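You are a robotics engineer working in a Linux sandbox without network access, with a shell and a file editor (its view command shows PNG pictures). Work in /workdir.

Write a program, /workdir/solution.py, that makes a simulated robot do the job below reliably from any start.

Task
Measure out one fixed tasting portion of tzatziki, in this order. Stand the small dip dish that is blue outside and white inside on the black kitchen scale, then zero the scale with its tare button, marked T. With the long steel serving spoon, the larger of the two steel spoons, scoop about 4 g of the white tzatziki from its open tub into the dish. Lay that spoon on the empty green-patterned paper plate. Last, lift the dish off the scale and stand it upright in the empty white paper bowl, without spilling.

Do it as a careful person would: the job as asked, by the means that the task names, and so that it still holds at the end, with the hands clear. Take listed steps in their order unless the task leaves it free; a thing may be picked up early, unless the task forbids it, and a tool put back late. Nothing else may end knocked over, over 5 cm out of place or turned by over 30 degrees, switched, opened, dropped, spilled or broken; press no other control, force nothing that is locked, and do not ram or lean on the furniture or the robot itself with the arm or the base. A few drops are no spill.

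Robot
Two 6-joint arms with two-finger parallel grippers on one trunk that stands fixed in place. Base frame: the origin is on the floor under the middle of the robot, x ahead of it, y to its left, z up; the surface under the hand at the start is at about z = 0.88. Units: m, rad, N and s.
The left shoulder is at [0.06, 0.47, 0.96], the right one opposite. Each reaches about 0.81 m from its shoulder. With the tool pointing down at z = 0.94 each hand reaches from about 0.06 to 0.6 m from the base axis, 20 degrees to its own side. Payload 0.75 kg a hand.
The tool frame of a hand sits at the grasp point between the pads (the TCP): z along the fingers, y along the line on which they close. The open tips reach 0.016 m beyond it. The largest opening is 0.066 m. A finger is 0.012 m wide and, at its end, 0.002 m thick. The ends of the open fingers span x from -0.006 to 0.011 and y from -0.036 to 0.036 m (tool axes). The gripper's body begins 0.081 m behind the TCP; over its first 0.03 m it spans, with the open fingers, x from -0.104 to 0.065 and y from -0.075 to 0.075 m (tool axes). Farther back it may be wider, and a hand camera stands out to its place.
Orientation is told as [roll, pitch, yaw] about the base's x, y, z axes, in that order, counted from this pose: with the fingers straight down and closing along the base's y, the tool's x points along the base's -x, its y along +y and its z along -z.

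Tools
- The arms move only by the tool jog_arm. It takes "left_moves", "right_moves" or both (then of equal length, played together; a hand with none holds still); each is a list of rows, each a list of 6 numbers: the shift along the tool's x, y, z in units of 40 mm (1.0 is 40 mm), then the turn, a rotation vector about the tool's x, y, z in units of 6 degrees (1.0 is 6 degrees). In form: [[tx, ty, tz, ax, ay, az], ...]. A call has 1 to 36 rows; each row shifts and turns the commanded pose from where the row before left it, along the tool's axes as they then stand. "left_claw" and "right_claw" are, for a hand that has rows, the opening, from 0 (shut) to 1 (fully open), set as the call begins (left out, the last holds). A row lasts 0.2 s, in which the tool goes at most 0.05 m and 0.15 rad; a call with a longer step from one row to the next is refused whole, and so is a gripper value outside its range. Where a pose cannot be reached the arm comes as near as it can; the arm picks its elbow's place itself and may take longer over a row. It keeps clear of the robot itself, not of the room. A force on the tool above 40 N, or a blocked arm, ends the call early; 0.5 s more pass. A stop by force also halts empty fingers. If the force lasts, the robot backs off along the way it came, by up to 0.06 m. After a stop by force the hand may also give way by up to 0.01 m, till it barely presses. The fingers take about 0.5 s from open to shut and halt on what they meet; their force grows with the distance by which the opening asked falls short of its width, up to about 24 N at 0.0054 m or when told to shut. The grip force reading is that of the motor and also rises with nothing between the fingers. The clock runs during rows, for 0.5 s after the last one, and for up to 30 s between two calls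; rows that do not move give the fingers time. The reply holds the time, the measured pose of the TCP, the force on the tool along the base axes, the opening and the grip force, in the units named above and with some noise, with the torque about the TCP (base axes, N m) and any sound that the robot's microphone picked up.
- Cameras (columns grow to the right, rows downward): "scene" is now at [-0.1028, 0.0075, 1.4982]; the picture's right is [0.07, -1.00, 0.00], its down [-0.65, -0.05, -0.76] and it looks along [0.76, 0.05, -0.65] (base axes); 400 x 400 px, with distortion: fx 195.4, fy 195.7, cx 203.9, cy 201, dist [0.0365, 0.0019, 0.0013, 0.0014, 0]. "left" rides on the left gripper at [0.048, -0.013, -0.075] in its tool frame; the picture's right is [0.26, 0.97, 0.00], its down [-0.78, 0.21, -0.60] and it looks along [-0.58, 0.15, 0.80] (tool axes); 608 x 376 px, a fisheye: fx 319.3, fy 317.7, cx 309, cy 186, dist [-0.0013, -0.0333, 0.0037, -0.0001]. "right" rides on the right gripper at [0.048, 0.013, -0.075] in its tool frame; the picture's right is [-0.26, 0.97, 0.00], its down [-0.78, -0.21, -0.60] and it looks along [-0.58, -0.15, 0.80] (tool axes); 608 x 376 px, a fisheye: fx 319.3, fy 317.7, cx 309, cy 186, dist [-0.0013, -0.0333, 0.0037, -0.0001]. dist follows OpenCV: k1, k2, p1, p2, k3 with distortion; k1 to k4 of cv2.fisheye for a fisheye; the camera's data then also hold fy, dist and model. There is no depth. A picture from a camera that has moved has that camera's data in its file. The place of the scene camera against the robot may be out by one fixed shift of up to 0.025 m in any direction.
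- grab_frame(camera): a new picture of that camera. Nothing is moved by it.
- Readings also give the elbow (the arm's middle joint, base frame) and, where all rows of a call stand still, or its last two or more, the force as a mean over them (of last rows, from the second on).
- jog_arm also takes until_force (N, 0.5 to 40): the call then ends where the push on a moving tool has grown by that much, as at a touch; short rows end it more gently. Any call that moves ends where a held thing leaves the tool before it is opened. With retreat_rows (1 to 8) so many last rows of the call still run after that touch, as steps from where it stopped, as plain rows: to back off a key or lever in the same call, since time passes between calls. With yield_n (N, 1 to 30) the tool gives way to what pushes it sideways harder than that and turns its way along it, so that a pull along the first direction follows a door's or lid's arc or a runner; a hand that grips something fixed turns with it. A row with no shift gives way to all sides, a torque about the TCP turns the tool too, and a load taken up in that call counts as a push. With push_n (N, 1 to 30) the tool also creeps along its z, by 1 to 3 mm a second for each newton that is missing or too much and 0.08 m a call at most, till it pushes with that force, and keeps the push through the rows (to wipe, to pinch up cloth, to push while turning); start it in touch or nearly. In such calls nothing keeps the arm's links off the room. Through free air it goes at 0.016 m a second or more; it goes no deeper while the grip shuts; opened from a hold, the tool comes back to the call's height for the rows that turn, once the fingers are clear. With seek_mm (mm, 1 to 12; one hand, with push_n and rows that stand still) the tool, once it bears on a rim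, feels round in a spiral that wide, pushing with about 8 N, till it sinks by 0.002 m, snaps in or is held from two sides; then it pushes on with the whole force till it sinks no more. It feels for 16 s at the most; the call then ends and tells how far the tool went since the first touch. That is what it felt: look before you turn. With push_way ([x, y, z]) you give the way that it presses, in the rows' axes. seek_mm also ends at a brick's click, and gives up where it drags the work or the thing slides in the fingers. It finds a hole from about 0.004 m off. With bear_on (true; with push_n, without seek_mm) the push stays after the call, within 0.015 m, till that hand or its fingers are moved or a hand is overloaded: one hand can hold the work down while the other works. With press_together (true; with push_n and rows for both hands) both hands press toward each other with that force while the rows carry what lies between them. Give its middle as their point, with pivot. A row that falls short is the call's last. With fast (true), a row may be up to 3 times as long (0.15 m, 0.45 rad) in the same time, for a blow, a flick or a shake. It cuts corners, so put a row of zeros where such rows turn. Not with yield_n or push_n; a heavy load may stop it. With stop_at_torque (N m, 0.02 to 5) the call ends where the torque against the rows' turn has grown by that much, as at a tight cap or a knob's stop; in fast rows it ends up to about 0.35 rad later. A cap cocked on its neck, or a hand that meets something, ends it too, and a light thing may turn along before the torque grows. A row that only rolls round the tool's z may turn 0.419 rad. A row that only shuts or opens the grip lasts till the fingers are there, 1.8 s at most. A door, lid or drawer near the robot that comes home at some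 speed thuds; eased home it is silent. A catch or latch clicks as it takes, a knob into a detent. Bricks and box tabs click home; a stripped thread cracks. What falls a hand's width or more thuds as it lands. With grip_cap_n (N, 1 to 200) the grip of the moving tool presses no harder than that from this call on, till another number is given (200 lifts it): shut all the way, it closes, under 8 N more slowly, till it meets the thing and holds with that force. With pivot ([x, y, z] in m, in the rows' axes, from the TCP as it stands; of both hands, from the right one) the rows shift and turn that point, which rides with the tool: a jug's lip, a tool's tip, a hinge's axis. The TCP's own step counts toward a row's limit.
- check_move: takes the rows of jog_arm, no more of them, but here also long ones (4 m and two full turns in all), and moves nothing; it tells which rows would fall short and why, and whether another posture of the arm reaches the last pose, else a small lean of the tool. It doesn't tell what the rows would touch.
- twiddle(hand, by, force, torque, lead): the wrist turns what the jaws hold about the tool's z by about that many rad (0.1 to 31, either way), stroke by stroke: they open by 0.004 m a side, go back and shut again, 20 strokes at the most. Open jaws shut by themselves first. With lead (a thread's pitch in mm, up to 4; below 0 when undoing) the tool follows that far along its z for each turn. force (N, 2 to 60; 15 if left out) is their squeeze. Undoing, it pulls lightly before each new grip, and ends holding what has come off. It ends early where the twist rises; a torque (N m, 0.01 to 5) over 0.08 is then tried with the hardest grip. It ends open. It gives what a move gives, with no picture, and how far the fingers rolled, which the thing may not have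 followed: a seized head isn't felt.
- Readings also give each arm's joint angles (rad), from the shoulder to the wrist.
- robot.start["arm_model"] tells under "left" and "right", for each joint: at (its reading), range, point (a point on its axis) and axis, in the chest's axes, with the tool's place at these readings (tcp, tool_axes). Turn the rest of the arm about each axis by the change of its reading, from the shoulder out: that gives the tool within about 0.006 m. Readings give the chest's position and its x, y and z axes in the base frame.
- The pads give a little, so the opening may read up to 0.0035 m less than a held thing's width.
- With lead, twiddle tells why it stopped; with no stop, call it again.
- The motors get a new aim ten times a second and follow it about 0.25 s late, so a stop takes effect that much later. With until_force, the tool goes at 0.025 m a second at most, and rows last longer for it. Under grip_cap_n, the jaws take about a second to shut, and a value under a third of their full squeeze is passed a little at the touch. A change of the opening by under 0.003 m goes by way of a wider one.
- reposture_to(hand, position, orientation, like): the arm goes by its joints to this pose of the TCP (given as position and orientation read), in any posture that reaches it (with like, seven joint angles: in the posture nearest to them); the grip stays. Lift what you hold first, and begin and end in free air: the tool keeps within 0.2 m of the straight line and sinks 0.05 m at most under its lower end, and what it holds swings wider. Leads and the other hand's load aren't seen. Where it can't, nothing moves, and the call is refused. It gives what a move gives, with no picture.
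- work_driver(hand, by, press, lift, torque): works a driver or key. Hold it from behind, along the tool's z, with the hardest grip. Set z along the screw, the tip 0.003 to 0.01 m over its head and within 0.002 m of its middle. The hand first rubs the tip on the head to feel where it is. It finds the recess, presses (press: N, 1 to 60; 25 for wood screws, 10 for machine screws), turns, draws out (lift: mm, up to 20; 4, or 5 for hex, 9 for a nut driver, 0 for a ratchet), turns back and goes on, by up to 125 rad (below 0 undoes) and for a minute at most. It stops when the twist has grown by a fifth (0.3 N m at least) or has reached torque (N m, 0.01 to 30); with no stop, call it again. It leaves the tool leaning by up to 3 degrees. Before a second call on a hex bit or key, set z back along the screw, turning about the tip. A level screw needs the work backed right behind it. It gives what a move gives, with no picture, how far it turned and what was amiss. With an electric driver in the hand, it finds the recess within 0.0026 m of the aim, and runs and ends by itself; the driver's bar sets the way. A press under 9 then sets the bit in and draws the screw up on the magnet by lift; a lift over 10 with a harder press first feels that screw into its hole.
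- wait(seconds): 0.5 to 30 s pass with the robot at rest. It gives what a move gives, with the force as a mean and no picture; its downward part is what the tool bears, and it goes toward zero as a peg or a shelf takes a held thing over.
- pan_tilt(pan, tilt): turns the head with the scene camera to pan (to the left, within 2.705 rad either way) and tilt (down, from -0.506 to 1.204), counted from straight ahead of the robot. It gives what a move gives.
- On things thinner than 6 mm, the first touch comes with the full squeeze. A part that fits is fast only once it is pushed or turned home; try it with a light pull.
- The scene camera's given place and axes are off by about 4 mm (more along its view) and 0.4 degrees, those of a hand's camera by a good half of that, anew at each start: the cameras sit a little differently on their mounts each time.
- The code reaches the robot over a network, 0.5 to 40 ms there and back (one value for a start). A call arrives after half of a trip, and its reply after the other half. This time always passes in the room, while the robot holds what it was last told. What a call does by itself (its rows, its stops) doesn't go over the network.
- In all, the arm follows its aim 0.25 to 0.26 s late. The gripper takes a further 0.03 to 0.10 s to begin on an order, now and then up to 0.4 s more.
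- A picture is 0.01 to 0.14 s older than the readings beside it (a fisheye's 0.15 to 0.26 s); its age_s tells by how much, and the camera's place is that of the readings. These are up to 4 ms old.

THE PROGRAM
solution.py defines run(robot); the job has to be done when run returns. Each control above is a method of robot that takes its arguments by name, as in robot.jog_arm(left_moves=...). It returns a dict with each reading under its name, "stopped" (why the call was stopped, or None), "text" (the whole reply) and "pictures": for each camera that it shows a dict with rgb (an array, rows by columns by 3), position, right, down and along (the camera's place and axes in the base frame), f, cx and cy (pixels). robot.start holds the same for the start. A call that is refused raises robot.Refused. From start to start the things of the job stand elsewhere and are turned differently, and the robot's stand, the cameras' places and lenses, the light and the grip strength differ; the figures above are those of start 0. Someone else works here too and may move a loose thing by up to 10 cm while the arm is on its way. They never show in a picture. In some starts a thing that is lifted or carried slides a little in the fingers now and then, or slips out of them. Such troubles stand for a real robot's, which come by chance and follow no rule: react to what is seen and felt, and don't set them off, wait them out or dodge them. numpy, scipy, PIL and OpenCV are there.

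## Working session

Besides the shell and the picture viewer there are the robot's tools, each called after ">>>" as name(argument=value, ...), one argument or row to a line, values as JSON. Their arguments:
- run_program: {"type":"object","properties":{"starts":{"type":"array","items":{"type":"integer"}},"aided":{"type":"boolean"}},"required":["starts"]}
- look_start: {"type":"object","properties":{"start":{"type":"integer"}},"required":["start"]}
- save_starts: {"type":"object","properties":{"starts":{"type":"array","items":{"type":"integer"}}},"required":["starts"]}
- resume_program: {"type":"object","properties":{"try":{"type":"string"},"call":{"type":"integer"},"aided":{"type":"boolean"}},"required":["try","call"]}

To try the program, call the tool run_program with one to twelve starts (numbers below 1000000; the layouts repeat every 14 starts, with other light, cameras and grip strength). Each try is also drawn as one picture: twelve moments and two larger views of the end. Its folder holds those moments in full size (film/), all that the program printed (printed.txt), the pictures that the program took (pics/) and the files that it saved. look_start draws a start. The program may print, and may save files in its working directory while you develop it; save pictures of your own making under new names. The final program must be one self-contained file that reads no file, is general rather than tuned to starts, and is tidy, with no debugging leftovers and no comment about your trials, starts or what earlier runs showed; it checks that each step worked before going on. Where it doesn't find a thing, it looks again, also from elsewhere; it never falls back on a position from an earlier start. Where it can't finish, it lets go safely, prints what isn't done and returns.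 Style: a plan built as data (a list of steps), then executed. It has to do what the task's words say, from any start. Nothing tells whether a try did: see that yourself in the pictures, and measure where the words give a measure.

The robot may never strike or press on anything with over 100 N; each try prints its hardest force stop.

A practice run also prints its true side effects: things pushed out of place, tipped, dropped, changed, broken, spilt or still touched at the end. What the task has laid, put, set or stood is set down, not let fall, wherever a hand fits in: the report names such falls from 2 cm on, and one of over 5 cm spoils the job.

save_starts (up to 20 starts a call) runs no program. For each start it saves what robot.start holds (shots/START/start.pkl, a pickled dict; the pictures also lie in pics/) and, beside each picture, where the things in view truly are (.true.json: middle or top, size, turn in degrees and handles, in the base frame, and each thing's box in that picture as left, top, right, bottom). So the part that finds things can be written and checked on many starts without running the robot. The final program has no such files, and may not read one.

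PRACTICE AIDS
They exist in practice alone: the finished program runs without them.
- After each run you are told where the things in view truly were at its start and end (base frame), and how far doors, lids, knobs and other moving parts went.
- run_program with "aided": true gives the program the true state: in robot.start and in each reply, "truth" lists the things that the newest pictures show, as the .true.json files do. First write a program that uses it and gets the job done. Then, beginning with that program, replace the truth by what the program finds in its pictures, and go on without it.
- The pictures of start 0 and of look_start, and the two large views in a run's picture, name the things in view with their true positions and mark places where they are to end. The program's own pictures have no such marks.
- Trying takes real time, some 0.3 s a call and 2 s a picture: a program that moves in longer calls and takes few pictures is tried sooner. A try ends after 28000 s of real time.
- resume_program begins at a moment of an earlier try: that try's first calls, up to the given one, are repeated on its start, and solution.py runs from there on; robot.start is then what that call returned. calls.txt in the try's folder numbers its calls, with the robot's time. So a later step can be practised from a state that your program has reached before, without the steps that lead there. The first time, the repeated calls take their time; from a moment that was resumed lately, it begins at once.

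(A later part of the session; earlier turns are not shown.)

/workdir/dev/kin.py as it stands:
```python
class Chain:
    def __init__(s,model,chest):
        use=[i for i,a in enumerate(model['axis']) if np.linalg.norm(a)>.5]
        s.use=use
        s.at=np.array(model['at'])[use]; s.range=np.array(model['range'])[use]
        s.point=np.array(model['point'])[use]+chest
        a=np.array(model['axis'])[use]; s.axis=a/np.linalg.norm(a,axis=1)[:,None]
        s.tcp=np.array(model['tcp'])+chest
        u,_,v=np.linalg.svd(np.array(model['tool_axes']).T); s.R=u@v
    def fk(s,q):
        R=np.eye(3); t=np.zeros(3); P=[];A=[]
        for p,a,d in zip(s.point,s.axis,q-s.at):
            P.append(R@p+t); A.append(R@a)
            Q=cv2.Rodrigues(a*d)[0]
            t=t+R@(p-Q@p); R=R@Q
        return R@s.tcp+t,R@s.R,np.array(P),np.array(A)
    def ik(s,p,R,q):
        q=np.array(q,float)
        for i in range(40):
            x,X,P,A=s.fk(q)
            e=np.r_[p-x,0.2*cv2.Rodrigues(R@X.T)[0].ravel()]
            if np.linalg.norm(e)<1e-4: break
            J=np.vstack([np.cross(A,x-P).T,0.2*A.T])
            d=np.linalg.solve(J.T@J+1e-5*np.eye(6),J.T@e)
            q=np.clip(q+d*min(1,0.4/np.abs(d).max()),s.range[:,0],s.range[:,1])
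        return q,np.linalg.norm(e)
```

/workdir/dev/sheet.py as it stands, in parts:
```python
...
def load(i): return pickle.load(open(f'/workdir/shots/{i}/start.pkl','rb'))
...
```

View /workdir/view/a.png

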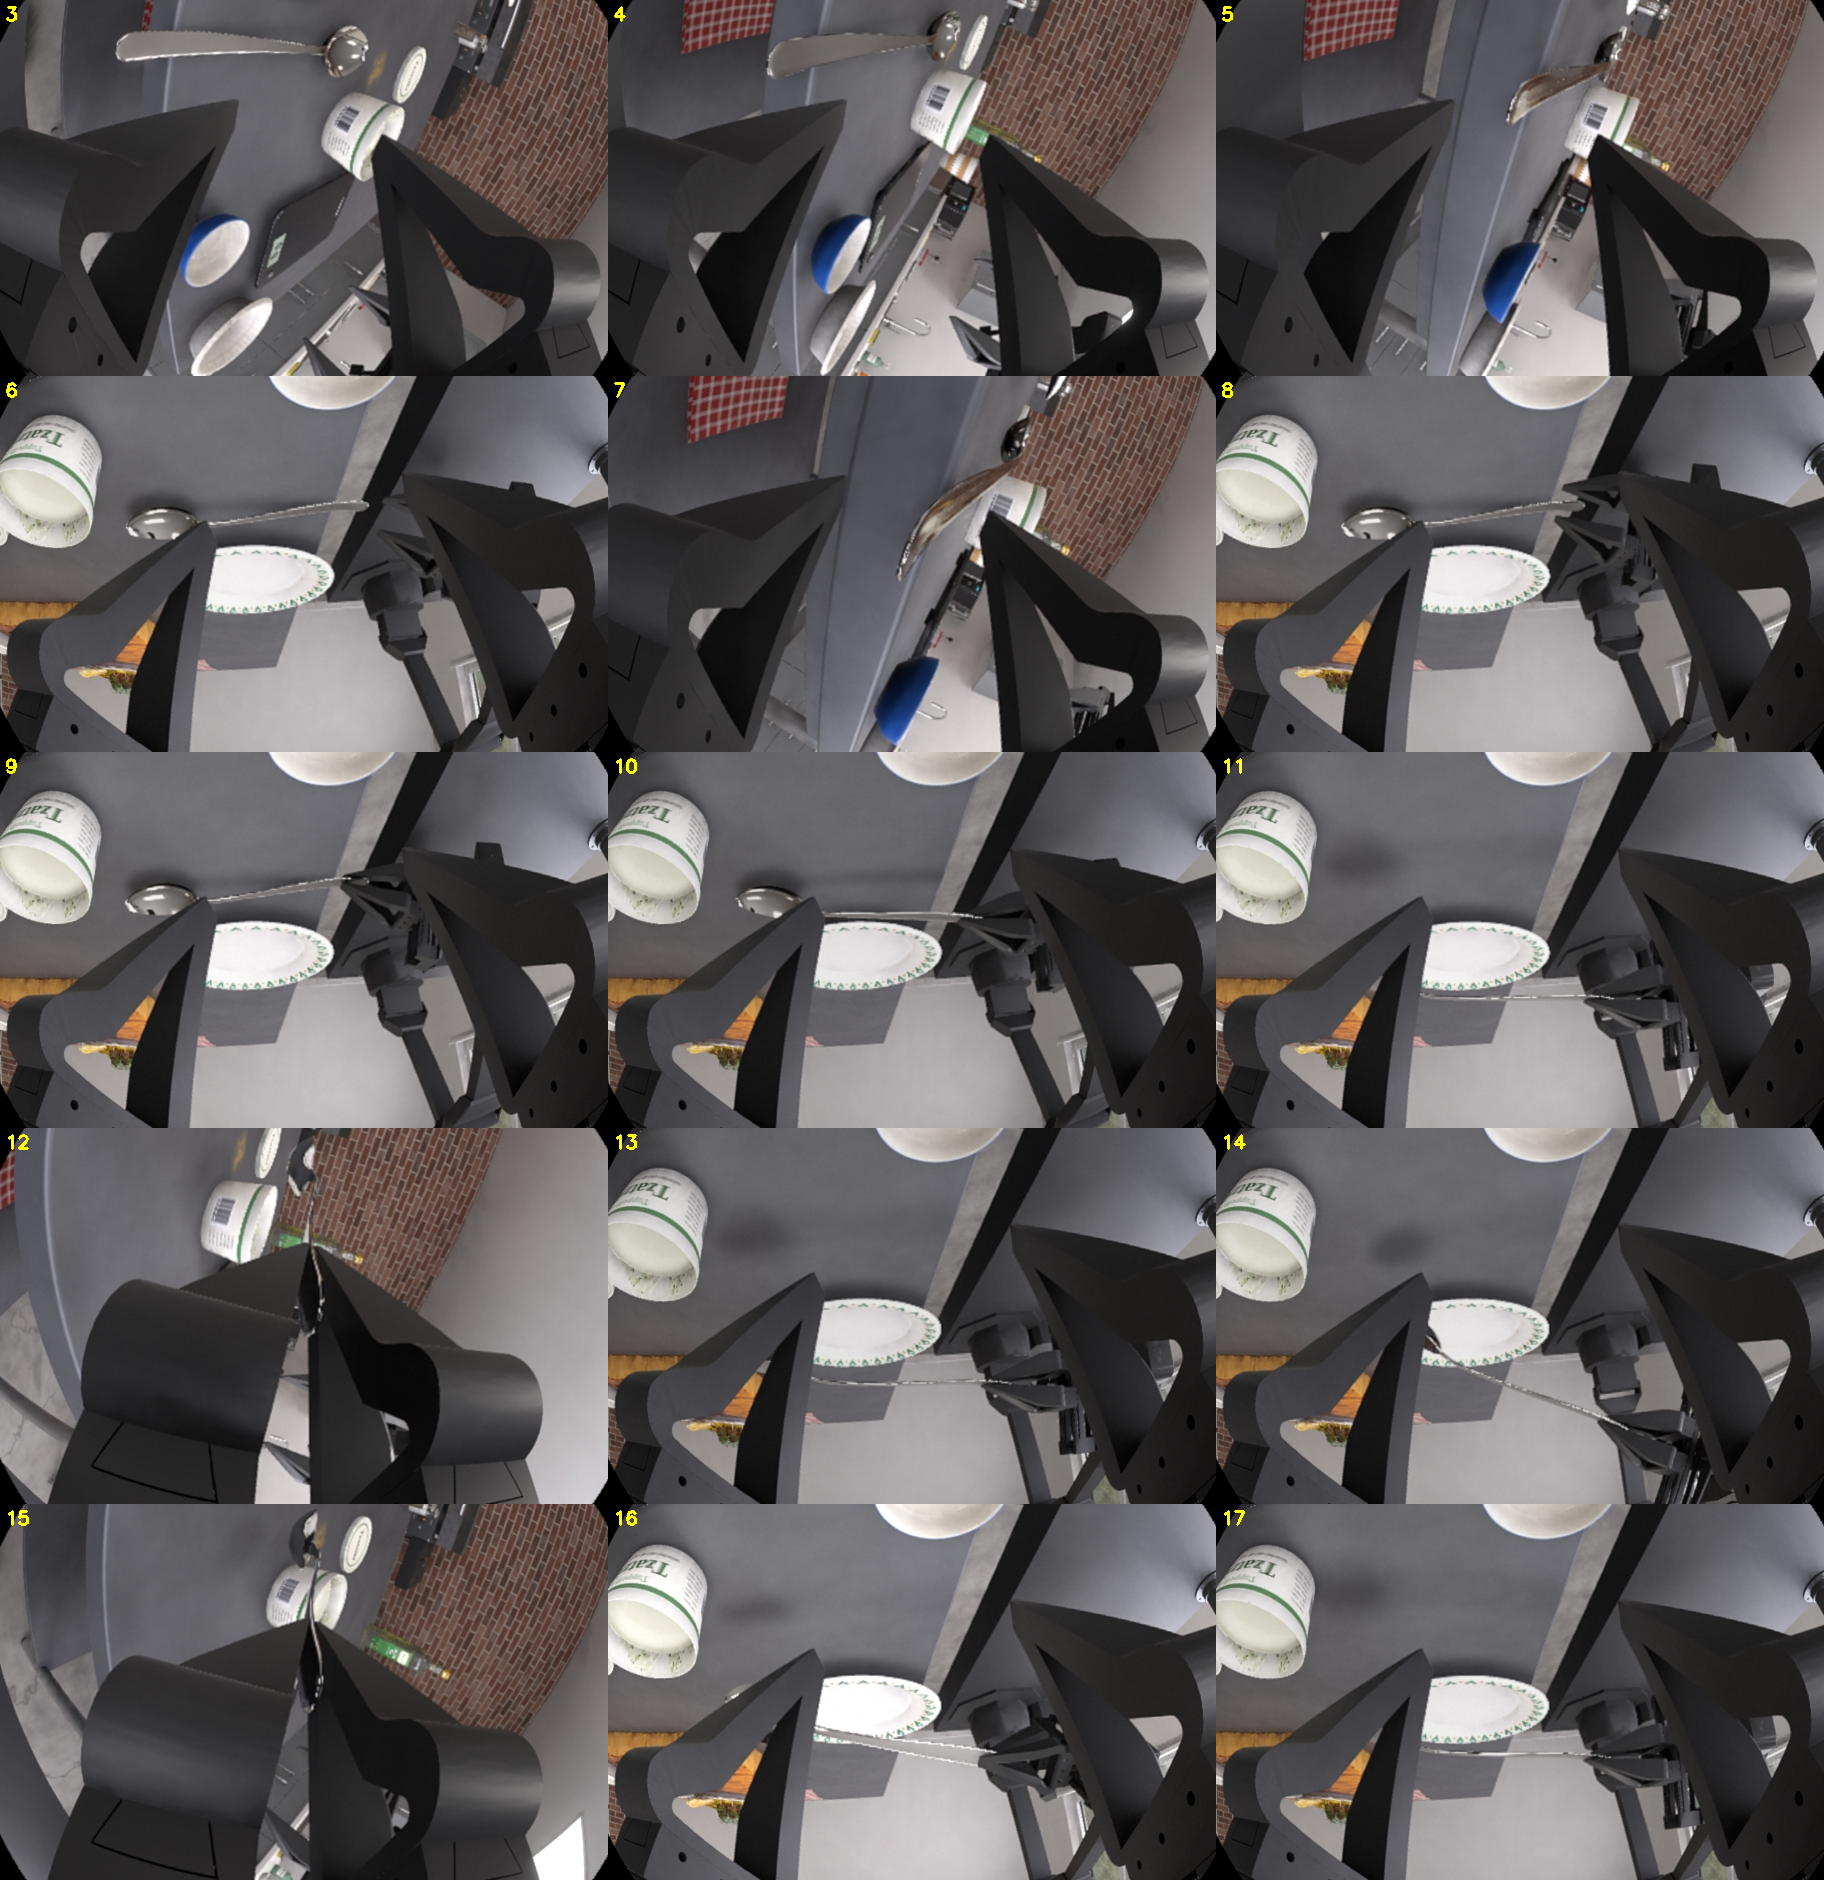

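```bash
cd /workdir; cat dev/t1.py; cat dev/e2.py; python3 - <<'EOF'
import pickle
d=pickle.load(open('/workdir/dev/t1.pkl','rb')); print(type(d), len(d))
x=d[0] if isinstance(d,list) else list(d.items())[0]
print(x)
EOF
```

```text
import sys; sys.path.insert(0,'/workdir/dev')
from fit import *
exec(open('/workdir/dev/lib0.py').read()); exec(open('/workdir/dev/kin.py').read())
np.set_printoptions(precision=1,suppress=True,linewidth=200)
out=[]
for run in range(3):
  L=pickle.load(open(f'/workdir/runs/003_start{run}/log.pkl','rb'))
  T={t['name']:t for t in L[0]['truth']}; ims=[]
  for i,d in enumerate(L[1:]):
    h,p=list(d['pictures'].items())[0]
    if h=='scene': continue
    for t in d['truth']: T[t['name']]=t
    b=refine(p,T)
    if b is None: continue
    n,x,rms,sd,M,R,t=b
    tp,TR=pose(d,h); R_,t_=camRp(p)
    tcp=t+R@R_.T@(tp-t_)
    print(run,i,h,n,round(rms,2),'rot',np.degrees(x[:3]),'tcp',(tcp-tp)*1000,'sd',np.degrees(sd[:3]),sd[3:]*1000,'q',np.round(np.degrees(d[h+'_joint angles']))[[0,1,3,4,5,6]])
    out.append((run,i,h,d,dict(T),b))
    ims.append(overlay(p,R,t,[circle(T[k]['centre'],*RAD[k]) for k in RAD]))
  if run==0: sheet([ims[i] for i in [0,1,3,4,5,6,15,16,23]],3,'a.png')
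pickle.dump(out,open('/workdir/dev/t1.pkl','wb'))
def run(robot):
    b=Bot(robot); T={t['name']:t for t in robot.start['truth']}
    keep('start',robot.start)
    dish=np.array(T['dip dish']['centre']); tub=np.array(T['tzatziki tub']['centre']); sc=np.array(T['kitchen scale']['centre']); sp=np.array(T['serving spoon']['centre']); bowl=np.array(T['paper bowl']['centre'])
    def at(c,dx,dy,z): return np.array([c[0]+dx,c[1]+dy,z])
    b.go('left',[0.25,0.35,1.1],ypr())
    for p,R in [(at(dish,-.04,0,1.05),ypr()),(at(dish,-.04,-.03,0.98),ypr()),(at(dish,0,-.04,0.94),ypr()),(at(dish,0,-.04,0.98),ypr(45)),(at(dish,-.04,0,0.98),ypr(90)),
                (at(sc,-.12,0,1.05),ypr()),(at(sc,-.12,-.05,0.97),ypr()),(at(sc,-.085,-.055,0.93),ypr()),(at(sc,-.1,-.1,1.05),ypr(45)),(at(sc,-.1,-.1,1.02),ypr(45,30)),(at(sc,0,0,1.05),ypr(30,-20)),
                (at(bowl,-.08,0,1.08),ypr()),(at(bowl,-.0,0,1.08),ypr(0,-20)),(at(tub,-.12,-.1,1.05),ypr(40,10)),(at(dish,-.04,0,1.05),ypr())]:
        b.go('right',p,R,still=2); b.snap('right')
    b.go('right',[0.25,-0.38,1.1],ypr())
    b.snap('scene')
    for p,R in [(at(sp,-.05,0,1.1),ypr()),(at(sp,-.05,0,1.0),ypr()),(at(sp,-.1,0,1.0),ypr(0,-20)),(at(sp,-.05,0,0.95),ypr(0,30)),(at(sp,0.05,0.0,0.95),ypr()),(at(sp,0.08,0.08,0.95),ypr(-90,30)),(at(sp,-0.04,0.08,0.95),ypr(-90,30)),
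                (at(sp,0,0,1.05),ypr(-45,10)),(at(tub,-.1,.1,1.05),ypr(-45,10)),(at(tub,-.05,.05,1.02),ypr(-45,0)),(at(tub,-.02,.02,1.0),ypr(-45,-15)),(at(tub,-.1,.1,1.0),ypr(-45,30)),(at(sc,-.1,.12,1.05),ypr(-55,30)),(at(sp,-.05,0,1.1),ypr())]:
        b.go('left',p,R,still=2); b.snap('left')
    dump()
<class 'list'> 85
(0, 0, 'right', {'stopped': None, 'text': "time: 4.3\nleft_position: [0.2515, 0.3513, 1.0966]\nleft_orientation: [-0.011, 0.002, 0.001]\nleft_wrist_force: [7.7, -6.8, 6.3]\nleft_mean force: [8.33, -6.88, 6.11]\nleft_torque: [-0.05, -0.28, 0.04]\nleft_width: 0.066\nleft_finger_force: 0.1\nleft_joint angles: [0.546, -0.436, 0.0, 1.874, 0.01, 1.7, 0.548]\nleft_elbow: [-0.0022, 0.5079, 1.2571]\nright_position: [0.2748, -0.0616, 1.0524]\nright_orientation: [0.0, -0.002, 0.002]\nright_wrist_force: [-7.8, -16.7, -7.8]\nright_mean force: [-7.92, -15.81, -7.42]\nright_torque: [0.35, -0.06, 0.04]\nright_width: 0.066\nright_finger_force: 0.1\nright_joint angles: [1.087, 0.367, 0.0, 1.093, -0.002, 1.681, 1.086]\nright_elbow: [0.1361, -0.326, 1.2188]\nright joints allow a turn about the tool's z of: [1.92, -4.014]\nchest position: [0.0, 0.0001, 0.96]\nchest axes: [[1.0, 0.0, 0.0], [0.0, 1.0, 0.0], [0.0, 0.0, 1.0]]\nhead pan, tilt: [0.072, 0.71]", 'time': 4.3, 'left_position': [0.2515, 0.3513, 1.0966], 'left_orientation': [-0.011, 0.002, 0.001], 'left_wrist_force': [7.7, -6.8, 6.3], 'left_mean force': [8.33, -6.88, 6.11], 'left_torque': [-0.05, -0.28, 0.04], 'left_width': 0.066, 'left_finger_force': 0.1, 'left_joint angles': [0.546, -0.436, 0.0, 1.874, 0.01, 1.7, 0.548], 'left_elbow': [-0.0022, 0.5079, 1.2571], 'right_position': [0.2748, -0.0616, 1.0524], 'right_orientation': [0.0, -0.002, 0.002], 'right_wrist_force': [-7.8, -16.7, -7.8], 'right_mean force': [-7.92,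 -15.81, -7.42], 'right_torque': [0.35, -0.06, 0.04], 'right_width': 0.066, 'right_finger_force': 0.1, 'right_joint angles': [1.087, 0.367, 0.0, 1.093, -0.002, 1.681, 1.086], 'right_elbow': [0.1361, -0.326, 1.2188], "right joints allow a turn about the tool's z of": [1.92, -4.014], 'chest position': [0.0, 0.0001, 0.96], 'chest axes': [[1.0, 0.0, 0.0], [0.0, 1.0, 0.0], [0.0, 0.0, 1.0]], 'head pan, tilt': [0.072, 0.71], 'truth': [{'name': 'dip dish', 'centre': [0.316, -0.06, 0.895], 'size': [0.085, 0.083, 0.03], 'yaw': 111.0, 'tilt': 0, 'foot_top_z': [0.88, 0.91]}, {'name': 'kitchen scale pan', 'top': [0.548, -0.15, 0.898], 'size': [0.146, 0.14], 'yaw': -90.0}, {'name': 'kitchen scale tare button', 'centre': [0.444, -0.205, 0.899], 'handles': [[0.444, -0.205, 0.901]], 'moves': 'slides', 'axis': [0.0, 0.0, -1.0], 'now': -0.0, 'shut_open': [0.0, 0.002]}, {'name': 'serving spoon', 'centre': [0.365, 0.133, 0.89], 'size': [0.268, 0.057, 0.021], 'yaw': 0.0, 'tilt': 0, 'foot_top_z': [0.879, 0.902], 'handles': [[0.327, 0.133, 0.89]]}, {'name': 'tzatziki tub', 'centre': [0.544, 0.027, 0.914], 'size': [0.11, 0.11, 0.067], 'yaw': -4.0, 'tilt': 0, 'foot_top_z': [0.88, 0.947]}, {'name': 'paper plate', 'centre': [0.368, 0.309, 0.891], 'size': [0.256, 0.256, 0.023], 'yaw': 1.0, 'tilt': 0, 'foot_top_z': [0.88, 0.903]}, {'name': 'paper bowl', 'centre': [0.36, -0.29, 0.901], 'size': [0.179, 0.179, 0.042], 'yaw': -90.0, 'tilt': 0, 'foot_top_z': [0.88, 0.922]}, {'name': 'kitchen scale', 'centre': [0.53, -0.15, 0.889], 'size': [0.17, 0.22, 0.018], 'yaw': -90.0, 'tilt': 0, 'foot_top_z': [0.88, 0.898]}], 'cmd': {'left': (array([0.25, 0.35, 1.1 ]), array([[-1.,  0.,  0.],
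       [ 0.,  1.,  0.],
       [ 0.,  0., -1.]])), 'right': (array([ 0.276, -0.06 ,  1.05 ]), array([[-1.,  0.,  0.],
       [ 0.,  1.,  0.],
       [ 0.,  0., -1.]]))}, 'tag': '', 'pictures': {'right': {'position': array([ 0.2261, -0.0479,  1.1271]), 'right': array([2.548e-01, 9.669e-01, 9.000e-04]), 'down': array([ 0.7745, -0.2046,  0.5985]), 'along': array([ 0.5789, -0.1518, -0.8011]), 'f': 319.3, 'cx': 309.0, 'cy': 186.0, 'fy': 317.7, 'dist': array([-0.0013, -0.0333,  0.0037, -0.0001]), 'model': 'fisheye', 'age_s': 0.219, 'rgb': array([[[0, 0, 0],
        [0, 0, 0],
        [1, 1, 1],
        ...,
        [1, 1, 1],
        [1, 0, 1],
        [0, 0, 0]],

       [[0, 0, 0],
        [0, 0, 0],
        [0, 0, 0],
        ...,
        [1, 1, 1],
        [1, 0, 1],
        [0, 0, 0]],

       [[0, 0, 0],
        [0, 0, 0],
        [0, 0, 0],
        ...,
        [0, 1, 1],
        [0, 0, 0],
        [0, 0, 0]],

       ...,

       [[0, 0, 0],
        [0, 0, 0],
        [0, 0, 1],
        ...,
        [0, 1, 0],
        [1, 0, 0],
        [0, 0, 0]],

       [[1, 2, 2],
        [0, 0, 1],
        [0, 1, 0],
        ...,
        [0, 0, 0],
        [1, 0, 0],
        [0, 0, 0]],

       [[1, 1, 0],
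        [1, 0, 0],
        [1, 1, 0],
        ...,
        [1, 1, 1],
        [0, 0, 0],
        [0, 0, 0]]], shape=(376, 608, 3), dtype=uint8)}}}, {'dip dish': {'name': 'dip dish', 'centre': [0.316, -0.06, 0.895], 'size': [0.085, 0.083, 0.03], 'yaw': 111.0, 'tilt': 0, 'foot_top_z': [0.88, 0.91]}, 'kitchen scale pan': {'name': 'kitchen scale pan', 'top': [0.548, -0.15, 0.898], 'size': [0.146, 0.14], 'yaw': -90.0}, 'kitchen scale tare button': {'name': 'kitchen scale tare button', 'centre': [0.444, -0.205, 0.899], 'handles': [[0.444, -0.205, 0.901]], 'moves': 'slides', 'axis': [0.0, 0.0, -1.0], 'now': -0.0, 'shut_open': [0.0, 0.002]}, 'serving spoon': {'name': 'serving spoon', 'centre': [0.365, 0.133, 0.89], 'size': [0.268, 0.057, 0.021], 'yaw': 0.0, 'tilt': 0, 'foot_top_z': [0.879, 0.902], 'handles': [[0.327, 0.133, 0.89]]}, 'tzatziki tub': {'name': 'tzatziki tub', 'centre': [0.544, 0.027, 0.914], 'size': [0.11, 0.11, 0.067], 'yaw': -4.0, 'tilt': 0, 'foot_top_z': [0.88, 0.947]}, 'paper plate': {'name': 'paper plate', 'centre': [0.368, 0.309, 0.891], 'size': [0.256, 0.256, 0.023], 'yaw': 1.0, 'tilt': 0, 'foot_top_z': [0.88, 0.903]}, 'paper bowl': {'name': 'paper bowl', 'centre': [0.36, -0.29, 0.901], 'size': [0.179, 0.179, 0.042], 'yaw': -90.0, 'tilt': 0, 'foot_top_z': [0.88, 0.922]}, 'kitchen scale': {'name': 'kitchen scale', 'centre': [0.53, -0.15, 0.889], 'size': [0.17, 0.22, 0.018], 'yaw': -90.0, 'tilt': 0, 'foot_top_z': [0.88, 0.898]}}, (np.int64(183), array([-0.02688369, -0.0048825 ,  0.01258815,  0.00535636, -0.00252486,
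        0.00385524]), np.float64(0.4259333829367684), array([0.00134442, 0.00193284, 0.00122454, 0.00043697, 0.00051227,
       0.00046852]), [('dip dish', array([[ 0.3572    , -0.06      ,  0.91      ],
       [ 0.35714354, -0.05784376,  0.91      ],
       [ 0.3569743 , -0.05569343,  0.91      ],
       [ 0.35669276, -0.0535549 ,  0.91      ],
       [ 0.35629968, -0.05143404,  0.91      ],
       [ 0.35579614, -0.04933666,  0.91      ],
       [ 0.35518353, -0.0472685 ,  0.91      ],
       [ 0.35446351, -0.04523524,  0.91      ],
       [ 0.35363807, -0.04324245,  0.91      ],
       [ 0.35270947, -0.04129559,  0.91      ],
       [ 0.35168025, -0.0394    ,  0.91      ],
       [ 0.35055323, -0.03756087,  0.91      ],
       [ 0.3493315 , -0.03578325,  0.91      ],
       [ 0.34801841, -0.034072  ,  0.91      ],
       [ 0.34661757, -0.03243182,  0.91      ],
       [ 0.3451328 , -0.0308672 ,  0.91      ],
       [ 0.34356818, -0.02938243,  0.91      ],
       [ 0.341928  , -0.02798159,  0.91      ],
       [ 0.34021675, -0.0266685 ,  0.91      ],
       [ 0.33843913, -0.02544677,  0.91      ],
       [ 0.3366    , -0.02431975,  0.91      ],
       [ 0.33470441, -0.02329053,  0.91      ],
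       [ 0.33275755, -0.02236193,  0.91      ],
       [ 0.33076476, -0.02153649,  0.91      ],
       [ 0.3287315 , -0.02081647,  0.91      ],
       [ 0.32666334, -0.02020386,  0.91      ],
       [ 0.32456596, -0.01970032,  0.91      ],
       [ 0.3224451 , -0.01930724,  0.91      ],
       [ 0.32030657, -0.0190257 ,  0.91      ],
       [ 0.31815624, -0.01885646,  0.91      ],
       [ 0.316     , -0.0188    ,  0.91      ],
       [ 0.31384376, -0.01885646,  0.91      ],
       [ 0.31169343, -0.0190257 ,  0.91      ],
       [ 0.3095549 , -0.01930724,  0.91      ],
       [ 0.30743404, -0.01970032,  0.91      ],
       [ 0.30533666, -0.02020386,  0.91      ],
       [ 0.3032685 , -0.02081647,  0.91      ],
       [ 0.30123524, -0.02153649,  0.91      ],
       [ 0.29924245, -0.02236193,  0.91      ],
       [ 0.29729559, -0.02329053,  0.91      ],
       [ 0.2954    , -0.02431975,  0.91      ],
       [ 0.29356087, -0.02544677,  0.91      ],
       [ 0.29178325, -0.0266685 ,  0.91      ],
       [ 0.290072  , -0.02798159,  0.91      ],
       [ 0.28843182, -0.02938243,  0.91      ],
       [ 0.2868672 , -0.0308672 ,  0.91      ],
       [ 0.28538243, -0.03243182,  0.91      ],
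       [ 0.28398159, -0.034072  ,  0.91      ],
       [ 0.2826685 , -0.03578325,  0.91      ],
       [ 0.28144677, -0.03756087,  0.91      ],
       [ 0.28031975, -0.0394    ,  0.91      ],
       [ 0.27929053, -0.04129559,  0.91      ],
       [ 0.27836193, -0.04324245,  0.91      ],
       [ 0.27753649, -0.04523524,  0.91      ],
       [ 0.27681647, -0.0472685 ,  0.91      ],
       [ 0.27620386, -0.04933666,  0.91      ],
       [ 0.27570032, -0.05143404,  0.91      ],
       [ 0.27530724, -0.0535549 ,  0.91      ],
       [ 0.2750257 , -0.05569343,  0.91      ],
       [ 0.27485646, -0.05784376,  0.91      ],
       [ 0.2748    , -0.06      ,  0.91      ],
       [ 0.27485646, -0.06215624,  0.91      ],
       [ 0.2750257 , -0.06430657,  0.91      ],
       [ 0.27530724, -0.0664451 ,  0.91      ],
       [ 0.27570032, -0.06856596,  0.91      ],
       [ 0.27620386, -0.07066334,  0.91      ],
       [ 0.27681647, -0.0727315 ,  0.91      ],
       [ 0.27753649, -0.07476476,  0.91      ],
       [ 0.27836193, -0.07675755,  0.91      ],
       [ 0.27929053, -0.07870441,  0.91      ],
       [ 0.28031975, -0.0806    ,  0.91      ],
       [ 0.28144677, -0.08243913,  0.91      ],
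       [ 0.2826685 , -0.08421675,  0.91      ],
       [ 0.28398159, -0.085928  ,  0.91      ],
       [ 0.28538243, -0.08756818,  0.91      ],
       [ 0.2868672 , -0.0891328 ,  0.91      ],
       [ 0.28843182, -0.09061757,  0.91      ],
       [ 0.290072  , -0.09201841,  0.91      ],
       [ 0.29178325, -0.0933315 ,  0.91      ],
       [ 0.29356087, -0.09455323,  0.91      ],
       [ 0.2954    , -0.09568025,  0.91      ],
       [ 0.29729559, -0.09670947,  0.91      ],
       [ 0.29924245, -0.09763807,  0.91      ],
       [ 0.30123524, -0.09846351,  0.91      ],
       [ 0.3032685 , -0.09918353,  0.91      ],
       [ 0.30533666, -0.09979614,  0.91      ],
       [ 0.30743404, -0.10029968,  0.91      ],
       [ 0.3095549 , -0.10069276,  0.91      ],
       [ 0.31169343, -0.1009743 ,  0.91      ],
       [ 0.31384376, -0.10114354,  0.91      ],
       [ 0.316     , -0.1012    ,  0.91      ],
       [ 0.31815624, -0.10114354,  0.91      ],
       [ 0.32030657, -0.1009743 ,  0.91      ],
       [ 0.3224451 , -0.10069276,  0.91      ],
       [ 0.32456596, -0.10029968,  0.91      ],
       [ 0.32666334, -0.09979614,  0.91      ],
       [ 0.3287315 , -0.09918353,  0.91      ],
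       [ 0.33076476, -0.09846351,  0.91      ],
       [ 0.33275755, -0.09763807,  0.91      ],
       [ 0.33470441, -0.09670947,  0.91      ],
       [ 0.3366    , -0.09568025,  0.91      ],
       [ 0.33843913, -0.09455323,  0.91      ],
       [ 0.34021675, -0.0933315 ,  0.91      ],
       [ 0.341928  , -0.09201841,  0.91      ],
       [ 0.34356818, -0.09061757,  0.91      ],
       [ 0.3451328 , -0.0891328 ,  0.91      ],
       [ 0.34661757, -0.08756818,  0.91      ],
       [ 0.34801841, -0.085928  ,  0.91      ],
       [ 0.3493315 , -0.08421675,  0.91      ],
       [ 0.35055323, -0.08243913,  0.91      ],
       [ 0.35168025, -0.0806    ,  0.91      ],
       [ 0.35270947, -0.07870441,  0.91      ],
       [ 0.35363807, -0.07675755,  0.91      ],
       [ 0.35446351, -0.07476476,  0.91      ],
       [ 0.35518353, -0.0727315 ,  0.91      ],
       [ 0.35579614, -0.07066334,  0.91      ],
       [ 0.35629968, -0.06856596,  0.91      ],
       [ 0.35669276, -0.0664451 ,  0.91      ],
       [ 0.3569743 , -0.06430657,  0.91      ],
       [ 0.35714354, -0.06215624,  0.91      ]]), array([[342.68363954, 143.07189754],
       [345.46948603, 142.83884605],
       [348.12770154, 142.03264561],
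       [350.79554933, 141.27377002],
       [353.38895496, 140.2977577 ],
       [355.94200097, 139.23148922],
       [358.476435  , 138.12359382],
       [361.0046876 , 136.98540327],
       [363.41357765, 135.62000901],
       [365.66539092, 134.01486236],
       [367.9978683 , 132.52851211],
       [370.15265445, 130.80224432],
       [372.17797449, 128.93228953],
       [374.15934708, 127.02290913],
       [376.00873297, 124.98980309],
< truncated lines 228-471 >
...[ 5.41121522e-01, -2.79246244e-02,  9.47000000e-01],
       [ 5.44000000e-01, -2.80000000e-02,  9.47000000e-01],
       [ 5.46878478e-01, -2.79246244e-02,  9.47000000e-01],
       [ 5.49749065e-01, -2.76987042e-02,  9.47000000e-01],
       [ 5.52603896e-01, -2.73228587e-02,  9.47000000e-01],
       [ 5.55435143e-01, -2.67981180e-02,  9.47000000e-01],
       [ 5.58235047e-01, -2.61259204e-02,  9.47000000e-01],
       [ 5.60995935e-01, -2.53081084e-02,  9.47000000e-01],
       [ 5.63710237e-01, -2.43469235e-02,  9.47000000e-01],
       [ 5.66370515e-01, -2.32450002e-02,  9.47000000e-01],
       [ 5.68969477e-01, -2.20053588e-02,  9.47000000e-01],
       [ 5.71500000e-01, -2.06313972e-02,  9.47000000e-01],
       [ 5.73955147e-01, -1.91268812e-02,  9.47000000e-01],
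       [ 5.76328189e-01, -1.74959347e-02,  9.47000000e-01],
       [ 5.78612622e-01, -1.57430279e-02,  9.47000000e-01],
       [ 5.80802183e-01, -1.38729654e-02,  9.47000000e-01],
       [ 5.82890873e-01, -1.18908730e-02,  9.47000000e-01],
       [ 5.84872965e-01, -9.80218335e-03,  9.47000000e-01],
       [ 5.86743028e-01, -7.61262151e-03,  9.47000000e-01],
       [ 5.88495935e-01, -5.32818888e-03,  9.47000000e-01],
       [ 5.90126881e-01, -2.95514693e-03,  9.47000000e-01],
       [ 5.91631397e-01, -5.00000000e-04,  9.47000000e-01],
       [ 5.93005359e-01,  2.03052251e-03,  9.47000000e-01],
       [ 5.94245000e-01,  4.62948463e-03,  9.47000000e-01],
       [ 5.95346923e-01,  7.28976278e-03,  9.47000000e-01],
       [ 5.96308108e-01,  1.00040653e-02,  9.47000000e-01],
       [ 5.97125920e-01,  1.27649525e-02,  9.47000000e-01],
       [ 5.97798118e-01,  1.55648570e-02,  9.47000000e-01],
       [ 5.98322859e-01,  1.83961044e-02,  9.47000000e-01],
       [ 5.98698704e-01,  2.12509345e-02,  9.47000000e-01],
       [ 5.98924624e-01,  2.41215224e-02,  9.47000000e-01]]), array([[447.5981416 , 315.06704989],
       [449.44631502, 313.11716519],
       [451.4054674 , 311.7314187 ],
       [453.44304693, 310.67543028],
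       [471.57237502, 302.01012552],
       [473.70578321, 301.32708201],
       [476.16524494, 301.1018863 ],
       [478.57824815, 300.74138904],
       [480.13885742, 299.22888801],
       [481.89182884, 298.0173899 ],
       [466.96836566, 258.63532195],
       [406.58809659, 284.37089846],
       [405.26206369, 285.98499424],
       [404.07243321, 287.60050159],
       [402.167305  , 288.69442283],
       [401.67123618, 290.59363251],
       [401.261456  , 292.38976968],
       [401.14630459, 294.16503044],
       [401.12441834, 295.82142049],
       [401.08485545, 297.34797156],
       [401.54976259, 298.81766871],
       [401.8432776 , 300.13780685],
       [401.96742456, 301.39345491],
       [402.22998313, 302.59888806],
       [402.87006992, 303.65824566],
       [403.27510208, 304.77576675],
       [404.02506571, 305.71798687],
       [404.80163652, 306.63037872],
       [405.52422477, 307.61945383],
       [406.36915882, 308.56604733],
       [407.41776791, 309.3517452 ],
       [408.54441632, 310.0999855 ],
       [409.6970957 , 310.90934598],
       [410.86932739, 311.84494741],
       [412.28051826, 312.43773479],
       [413.72217986, 313.11163739],
       [415.28253289, 313.62504571],
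       [416.91855608, 314.06952605],
       [418.56500248, 314.75752036],
       [420.38081077, 314.84582098],
       [422.2210894 , 315.01726449],
       [424.10773701, 315.15329924],
       [426.04303955, 315.1629469 ],
       [428.01506224, 315.33410654],
       [430.04011911, 315.63390941],
       [432.09054284, 315.35686942],
       [434.16664764, 315.09386626],
       [436.2714661 , 314.84860061],
       [438.36171817, 314.30079649],
       [440.51770711, 314.06469911],
       [442.63190328, 313.4632693 ]]), array([[ 0.24355474,  0.96988715],
       [ 0.26780187,  0.963474  ],
       [ 0.29167267,  0.95651819],
       [ 0.31522995,  0.94901532],
       [ 0.5219871 ,  0.85295338],
       [ 0.54525273,  0.83827171],
       [ 0.56873819,  0.82251861],
       [ 0.59248357,  0.80558253],
       [ 0.61652655,  0.78733412],
       [ 0.6409012 ,  0.76762338],
       [-0.05582033, -0.99844083],
       [-0.75653827, -0.65394942],
       [-0.78884024, -0.61459831],
       [-0.82153589, -0.57015681],
       [-0.85421607, -0.51991817],
       [-0.88627605, -0.46315739],
       [-0.91686855, -0.39918926],
       [-0.94486494, -0.3274603 ],
       [-0.96884214, -0.24767903],
       [-0.98712042, -0.15997896],
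       [-0.99787946, -0.06508907],
       [-0.99936834,  0.03553754],
       [-0.99019329,  0.13970416],
       [-0.96961967,  0.24461743],
       [-0.93778845,  0.34720719],
       [-0.8957545 ,  0.44454906],
       [-0.84531853,  0.53426266],
       [-0.78871021,  0.61476517],
       [-0.72823434,  0.68532821],
       [-0.66598292,  0.74596699],
       [-0.60366494,  0.79723813],
       [-0.5425513 ,  0.84002267],
       [-0.48350124,  0.87534368],
       [-0.42703126,  0.90423686],
       [-0.37339615,  0.92767199],
       [-0.32266433,  0.94651346],
       [-0.27477979,  0.96150719],
       [-0.2296091 ,  0.97328293],
       [-0.18697515,  0.98236464],
       [-0.14668017,  0.98918397],
       [-0.10852088,  0.99409417],
       [-0.07229791,  0.99738308],
       [-0.03782132,  0.99928452],
       [-0.0049135 ,  0.99998793],
       [ 0.02658959,  0.99964643],
       [ 0.05683831,  0.9983834 ],
       [ 0.08596981,  0.99629774],
       [ 0.1141089 ,  0.99346825],
       [ 0.14136905,  0.98995696],
       [ 0.16785351,  0.98581195],
       [ 0.19365643,  0.98106941]])), ('paper plate', array([[0.28235128, 0.21387746, 0.9025    ],
       [0.28744699, 0.20952532, 0.9025    ],
       [0.29276349, 0.20544582, 0.9025    ],
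       [0.2982862 , 0.20165017, 0.9025    ],
       [0.304     , 0.19814875, 0.9025    ],
       [0.33487116, 0.18536149, 0.9025    ],
       [0.3413873 , 0.18379711, 0.9025    ],
       [0.34797639, 0.18257589, 0.9025    ],
       [0.35462036, 0.1817012 , 0.9025    ],
       [0.361301  , 0.18117542, 0.9025    ],
       [0.368     , 0.181     , 0.9025    ],
       [0.374699  , 0.18117542, 0.9025    ],
       [0.38137964, 0.1817012 , 0.9025    ],
       [0.38802361, 0.18257589, 0.9025    ]]), array([[599.87683267,  31.23717117],
       [597.40364592,  35.65560563],
       [595.19769075,  40.48459262],
       [593.07665443,  45.59805692],
       [591.03582141,  50.96225158],
       [581.96793028,  80.31668384],
       [580.23616043,  86.40962466],
       [579.03665476,  92.60716774],
       [577.89247331,  98.75767112],
       [576.83979121, 104.83854788],
       [575.8725111 , 110.82098178],
       [574.98999871, 116.68081812],
       [574.3254731 , 122.40936286],
       [573.98337152, 127.98524537]]), array([[-0.88539456, -0.46484026],
       [-0.90128948, -0.43321735],
       [-0.91462341, -0.40430683],
       [-0.9259317 , -0.37769099],
       [-0.93563471, -0.3529698 ],
       [-0.96942785, -0.24537655],
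       [-0.97438957, -0.22486657],
       [-0.97896381, -0.20403394],
       [-0.98318438, -0.18261565],
       [-0.98705983, -0.16035241],
       [-0.99057304, -0.13698556],
       [-0.99367954, -0.11225401],
       [-0.99630449, -0.08589153],
       [-0.99833833, -0.05762438]])), ('paper bowl', array([[ 0.32367842, -0.20842039,  0.921     ],
       [ 0.31945865, -0.21043312,  0.921     ],
       [ 0.31535   , -0.21266393,  0.921     ],
       [ 0.31136373, -0.21510672,  0.921     ],
       [ 0.30751078, -0.21775478,  0.921     ],
       [ 0.30380169, -0.22060087,  0.921     ],
       [ 0.30024664, -0.22363717,  0.921     ],
       [ 0.29685536, -0.22685536,  0.921     ],
       [ 0.29363717, -0.23024664,  0.921     ],
       [ 0.29060087, -0.23380169,  0.921     ],
       [ 0.28775478, -0.23751078,  0.921     ],
       [ 0.28510672, -0.24136373,  0.921     ],
       [ 0.28266393, -0.24535   ,  0.921     ],
       [ 0.28043312, -0.24945865,  0.921     ],
       [ 0.27842039, -0.25367842,  0.921     ],
       [ 0.27663127, -0.25799774,  0.921     ],
       [ 0.27507065, -0.26240478,  0.921     ],
       [ 0.27374282, -0.26688746,  0.921     ],
       [ 0.27265142, -0.27143349,  0.921     ],
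       [ 0.27179943, -0.2760304 ,  0.921     ],
       [ 0.27118919, -0.28066561,  0.921     ],
       [ 0.27082238, -0.2853264 ,  0.921     ],
       [ 0.2707    , -0.29      ,  0.921     ],
       [ 0.27082238, -0.2946736 ,  0.921     ],
       [ 0.27118919, -0.29933439,  0.921     ],
       [ 0.27179943, -0.3039696 ,  0.921     ],
       [ 0.27265142, -0.30856651,  0.921     ],
       [ 0.27374282, -0.31311254,  0.921     ],
       [ 0.27507065, -0.31759522,  0.921     ],
       [ 0.27663127, -0.32200226,  0.921     ],
       [ 0.27842039, -0.32632158,  0.921     ],
       [ 0.28043312, -0.33054135,  0.921     ],
       [ 0.28266393, -0.33465   ,  0.921     ],
       [ 0.28510672, -0.33863627,  0.921     ],
       [ 0.28775478, -0.34248922,  0.921     ],
       [ 0.29060087, -0.34619831,  0.921     ],
       [ 0.29363717, -0.34975336,  0.921     ],
       [ 0.29685536, -0.35314464,  0.921     ],
       [ 0.30024664, -0.35636283,  0.921     ],
       [ 0.30380169, -0.35939913,  0.921     ],
       [ 0.30751078, -0.36224522,  0.921     ],
       [ 0.31136373, -0.36489328,  0.921     ],
       [ 0.31535   , -0.36733607,  0.921     ],
       [ 0.31945865, -0.36956688,  0.921     ],
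       [ 0.32367842, -0.37157961,  0.921     ],
       [ 0.32799774, -0.37336873,  0.921     ],
       [ 0.33240478, -0.37492935,  0.921     ],
       [ 0.33688746, -0.37625718,  0.921     ],
       [ 0.34143349, -0.37734858,  0.921     ],
       [ 0.3460304 , -0.37820057,  0.921     ],
       [ 0.35066561, -0.37881081,  0.921     ],
       [ 0.3553264 , -0.37917762,  0.921     ],
       [ 0.36      , -0.3793    ,  0.921     ],
       [ 0.3646736 , -0.37917762,  0.921     ],
       [ 0.36933439, -0.37881081,  0.921     ],
       [ 0.3739696 , -0.37820057,  0.921     ],
       [ 0.37856651, -0.37734858,  0.921     ],
       [ 0.38311254, -0.37625718,  0.921     ],
       [ 0.44492935, -0.31759522,  0.921     ],
       [ 0.44625718, -0.31311254,  0.921     ],
       [ 0.44734858, -0.30856651,  0.921     ],
       [ 0.44820057, -0.3039696 ,  0.921     ],
       [ 0.44881081, -0.29933439,  0.921     ]]), array([[160.21820348, 151.98294932],
       [155.98864797, 148.62602342],
       [152.00971109, 144.98420096],
       [147.64300833, 141.86391388],
       [143.27401525, 138.83103701],
       [139.11785588, 135.55433289],
       [134.4061482 , 133.32626828],
       [129.61783911, 131.52244814],
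       [125.27017453, 129.11345146],
       [120.57866203, 127.79844574],
       [116.2265987 , 126.03064541],
       [111.81871948, 124.86278221],
       [107.55114142, 123.75595043],
       [103.3826459 , 122.84455198],
       [ 99.31309922, 122.14715909],
       [ 95.33180884, 122.00717633],
       [ 91.4956151 , 121.92107402],
       [ 87.79955657, 122.14707822],
       [ 84.29929676, 122.87420375],
       [ 80.86438277, 123.29248337],
       [ 77.67283503, 124.30718765],
       [ 74.69894391, 125.60848211],
       [ 71.87912138, 127.01281625],
       [ 69.15970088, 128.46678491],
       [ 66.74869702, 130.29620797],
       [ 64.59696345, 132.34875455],
       [ 62.44603735, 134.34297632],
       [ 60.61379904, 136.60851442],
       [ 59.02542626, 139.03286662],
       [ 57.56951397, 141.52865376],
       [ 56.0863697 , 144.03138016],
       [ 55.07135115, 146.77534864],
       [ 54.13372896, 149.56316174],
       [ 53.33566504, 152.42468614],
       [ 52.97603339, 155.40892443],
       [ 52.34930756, 158.38402536],
       [ 52.31135482, 161.46134011],
       [ 52.38103723, 164.56496767],
       [ 52.18272589, 167.71979014],
       [ 52.47765488, 170.90030793],
       [ 53.24574373, 174.05131878],
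       [ 53.75403888, 177.27118539],
       [ 54.20204901, 180.56054507],
       [ 55.03345634, 183.80758934],
       [ 56.10057498, 187.02264693],
       [ 57.22248202, 190.25599514],
       [ 58.77880818, 193.34585026],
       [ 59.97773843, 196.6251362 ],
       [ 61.31220828, 199.89317688],
       [ 63.18966309, 202.9073395 ],
       [ 64.94694097, 206.01326897],
       [ 66.63981958, 209.20011102],
       [ 68.85828682, 212.06183215],
       [ 71.01936559, 214.97775578],
       [ 73.09310126, 217.98982668],
       [ 75.56458942, 220.69401254],
       [ 77.93060554, 223.50357848],
       [ 80.54934638, 226.08727661],
       [139.31535947, 257.62229612],
       [142.56116697, 258.09535319],
       [145.80300705, 258.17104843],
       [148.97430024, 258.41952954],
       [152.11232957, 256.6459735 ]]), array([[ 0.67770999, -0.73532929],
       [ 0.64954134, -0.76032627],
       [ 0.62018061, -0.78445906],
       [ 0.58946853, -0.80779134],
       [ 0.55722736, -0.83035996],
       [ 0.52326203, -0.85217184],
       [ 0.4873617 , -0.87320019],
       [ 0.44930197, -0.89337995],
       [ 0.40884836, -0.91260233],
       [ 0.36576125, -0.93070871],
       [ 0.31980308, -0.94748403],
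       [ 0.27074842, -0.96265014],
       [ 0.21839761, -0.97585987],
       [ 0.16259446, -0.98669298],
       [ 0.10324855, -0.99465559],
       [ 0.04036174, -0.99918513],
       [-0.02594228, -0.99966344],
       [-0.09538789, -0.99544018],
       [-0.16752108, -0.98586849],
       [-0.24169239, -0.97035292],
       [-0.31705585, -0.94840687],
       [-0.39258986, -0.91971365],
       [-0.46714328, -0.88418163],
       [-0.53950492, -0.84198245],
       [-0.60848877, -0.79356248],
       [-0.67302233, -0.73962216],
       [-0.73222309, -0.68106486],
       [-0.78545097, -0.61892388],
       [-0.83232984, -0.55428065],
       [-0.87273863, -0.48818775],
       [-0.90677859, -0.42160715],
       [-0.93472599, -0.35536928],
       [-0.95698024, -0.2901531 ],
       [-0.97401491, -0.2264839 ],
       [-0.98633637, -0.16474392],
       [-0.99445209, -0.10519048],
       [-0.99884842, -0.04797734],
       [-0.99997672,  0.00682384],
       [-0.99824591,  0.05920386],
       [-0.9940199 ,  0.10919908],
       [-0.98761806,  0.15687756],
       [-0.97931779,  0.20232812],
       [-0.96935808,  0.245652  ],
       [-0.95794358,  0.28695662],
       [-0.9452486 ,  0.32635115],
       [-0.93142109,  0.36394335],
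       [-0.91658605,  0.39983747],
       [-0.9008488 ,  0.43413298],
       [-0.88429761,  0.4669237 ],
       [-0.8670061 ,  0.49829752],
       [-0.84903525,  0.52833621],
       [-0.83043501,  0.55711552],
       [-0.81124574,  0.58470535],
       [-0.79149934,  0.61117003],
       [-0.77122015,  0.63656851],
       [-0.75042576,  0.66095474],
       [-0.72912755,  0.68437783],
       [-0.70733115,  0.70688234],
       [-0.16772715,  0.98583346],
       [-0.12889743,  0.99165793],
       [-0.08840016,  0.99608504],
       [-0.04611955,  0.99893593],
       [-0.00194346,  0.99999811]]))], array([[ 0.2426651 ,  0.77400734,  0.58483014],
       [ 0.96981482, -0.17867906, -0.16593074],
       [-0.02393471,  0.60744253, -0.79400296]]), array([ 0.23145636, -0.05042486,  1.13095524])))
```

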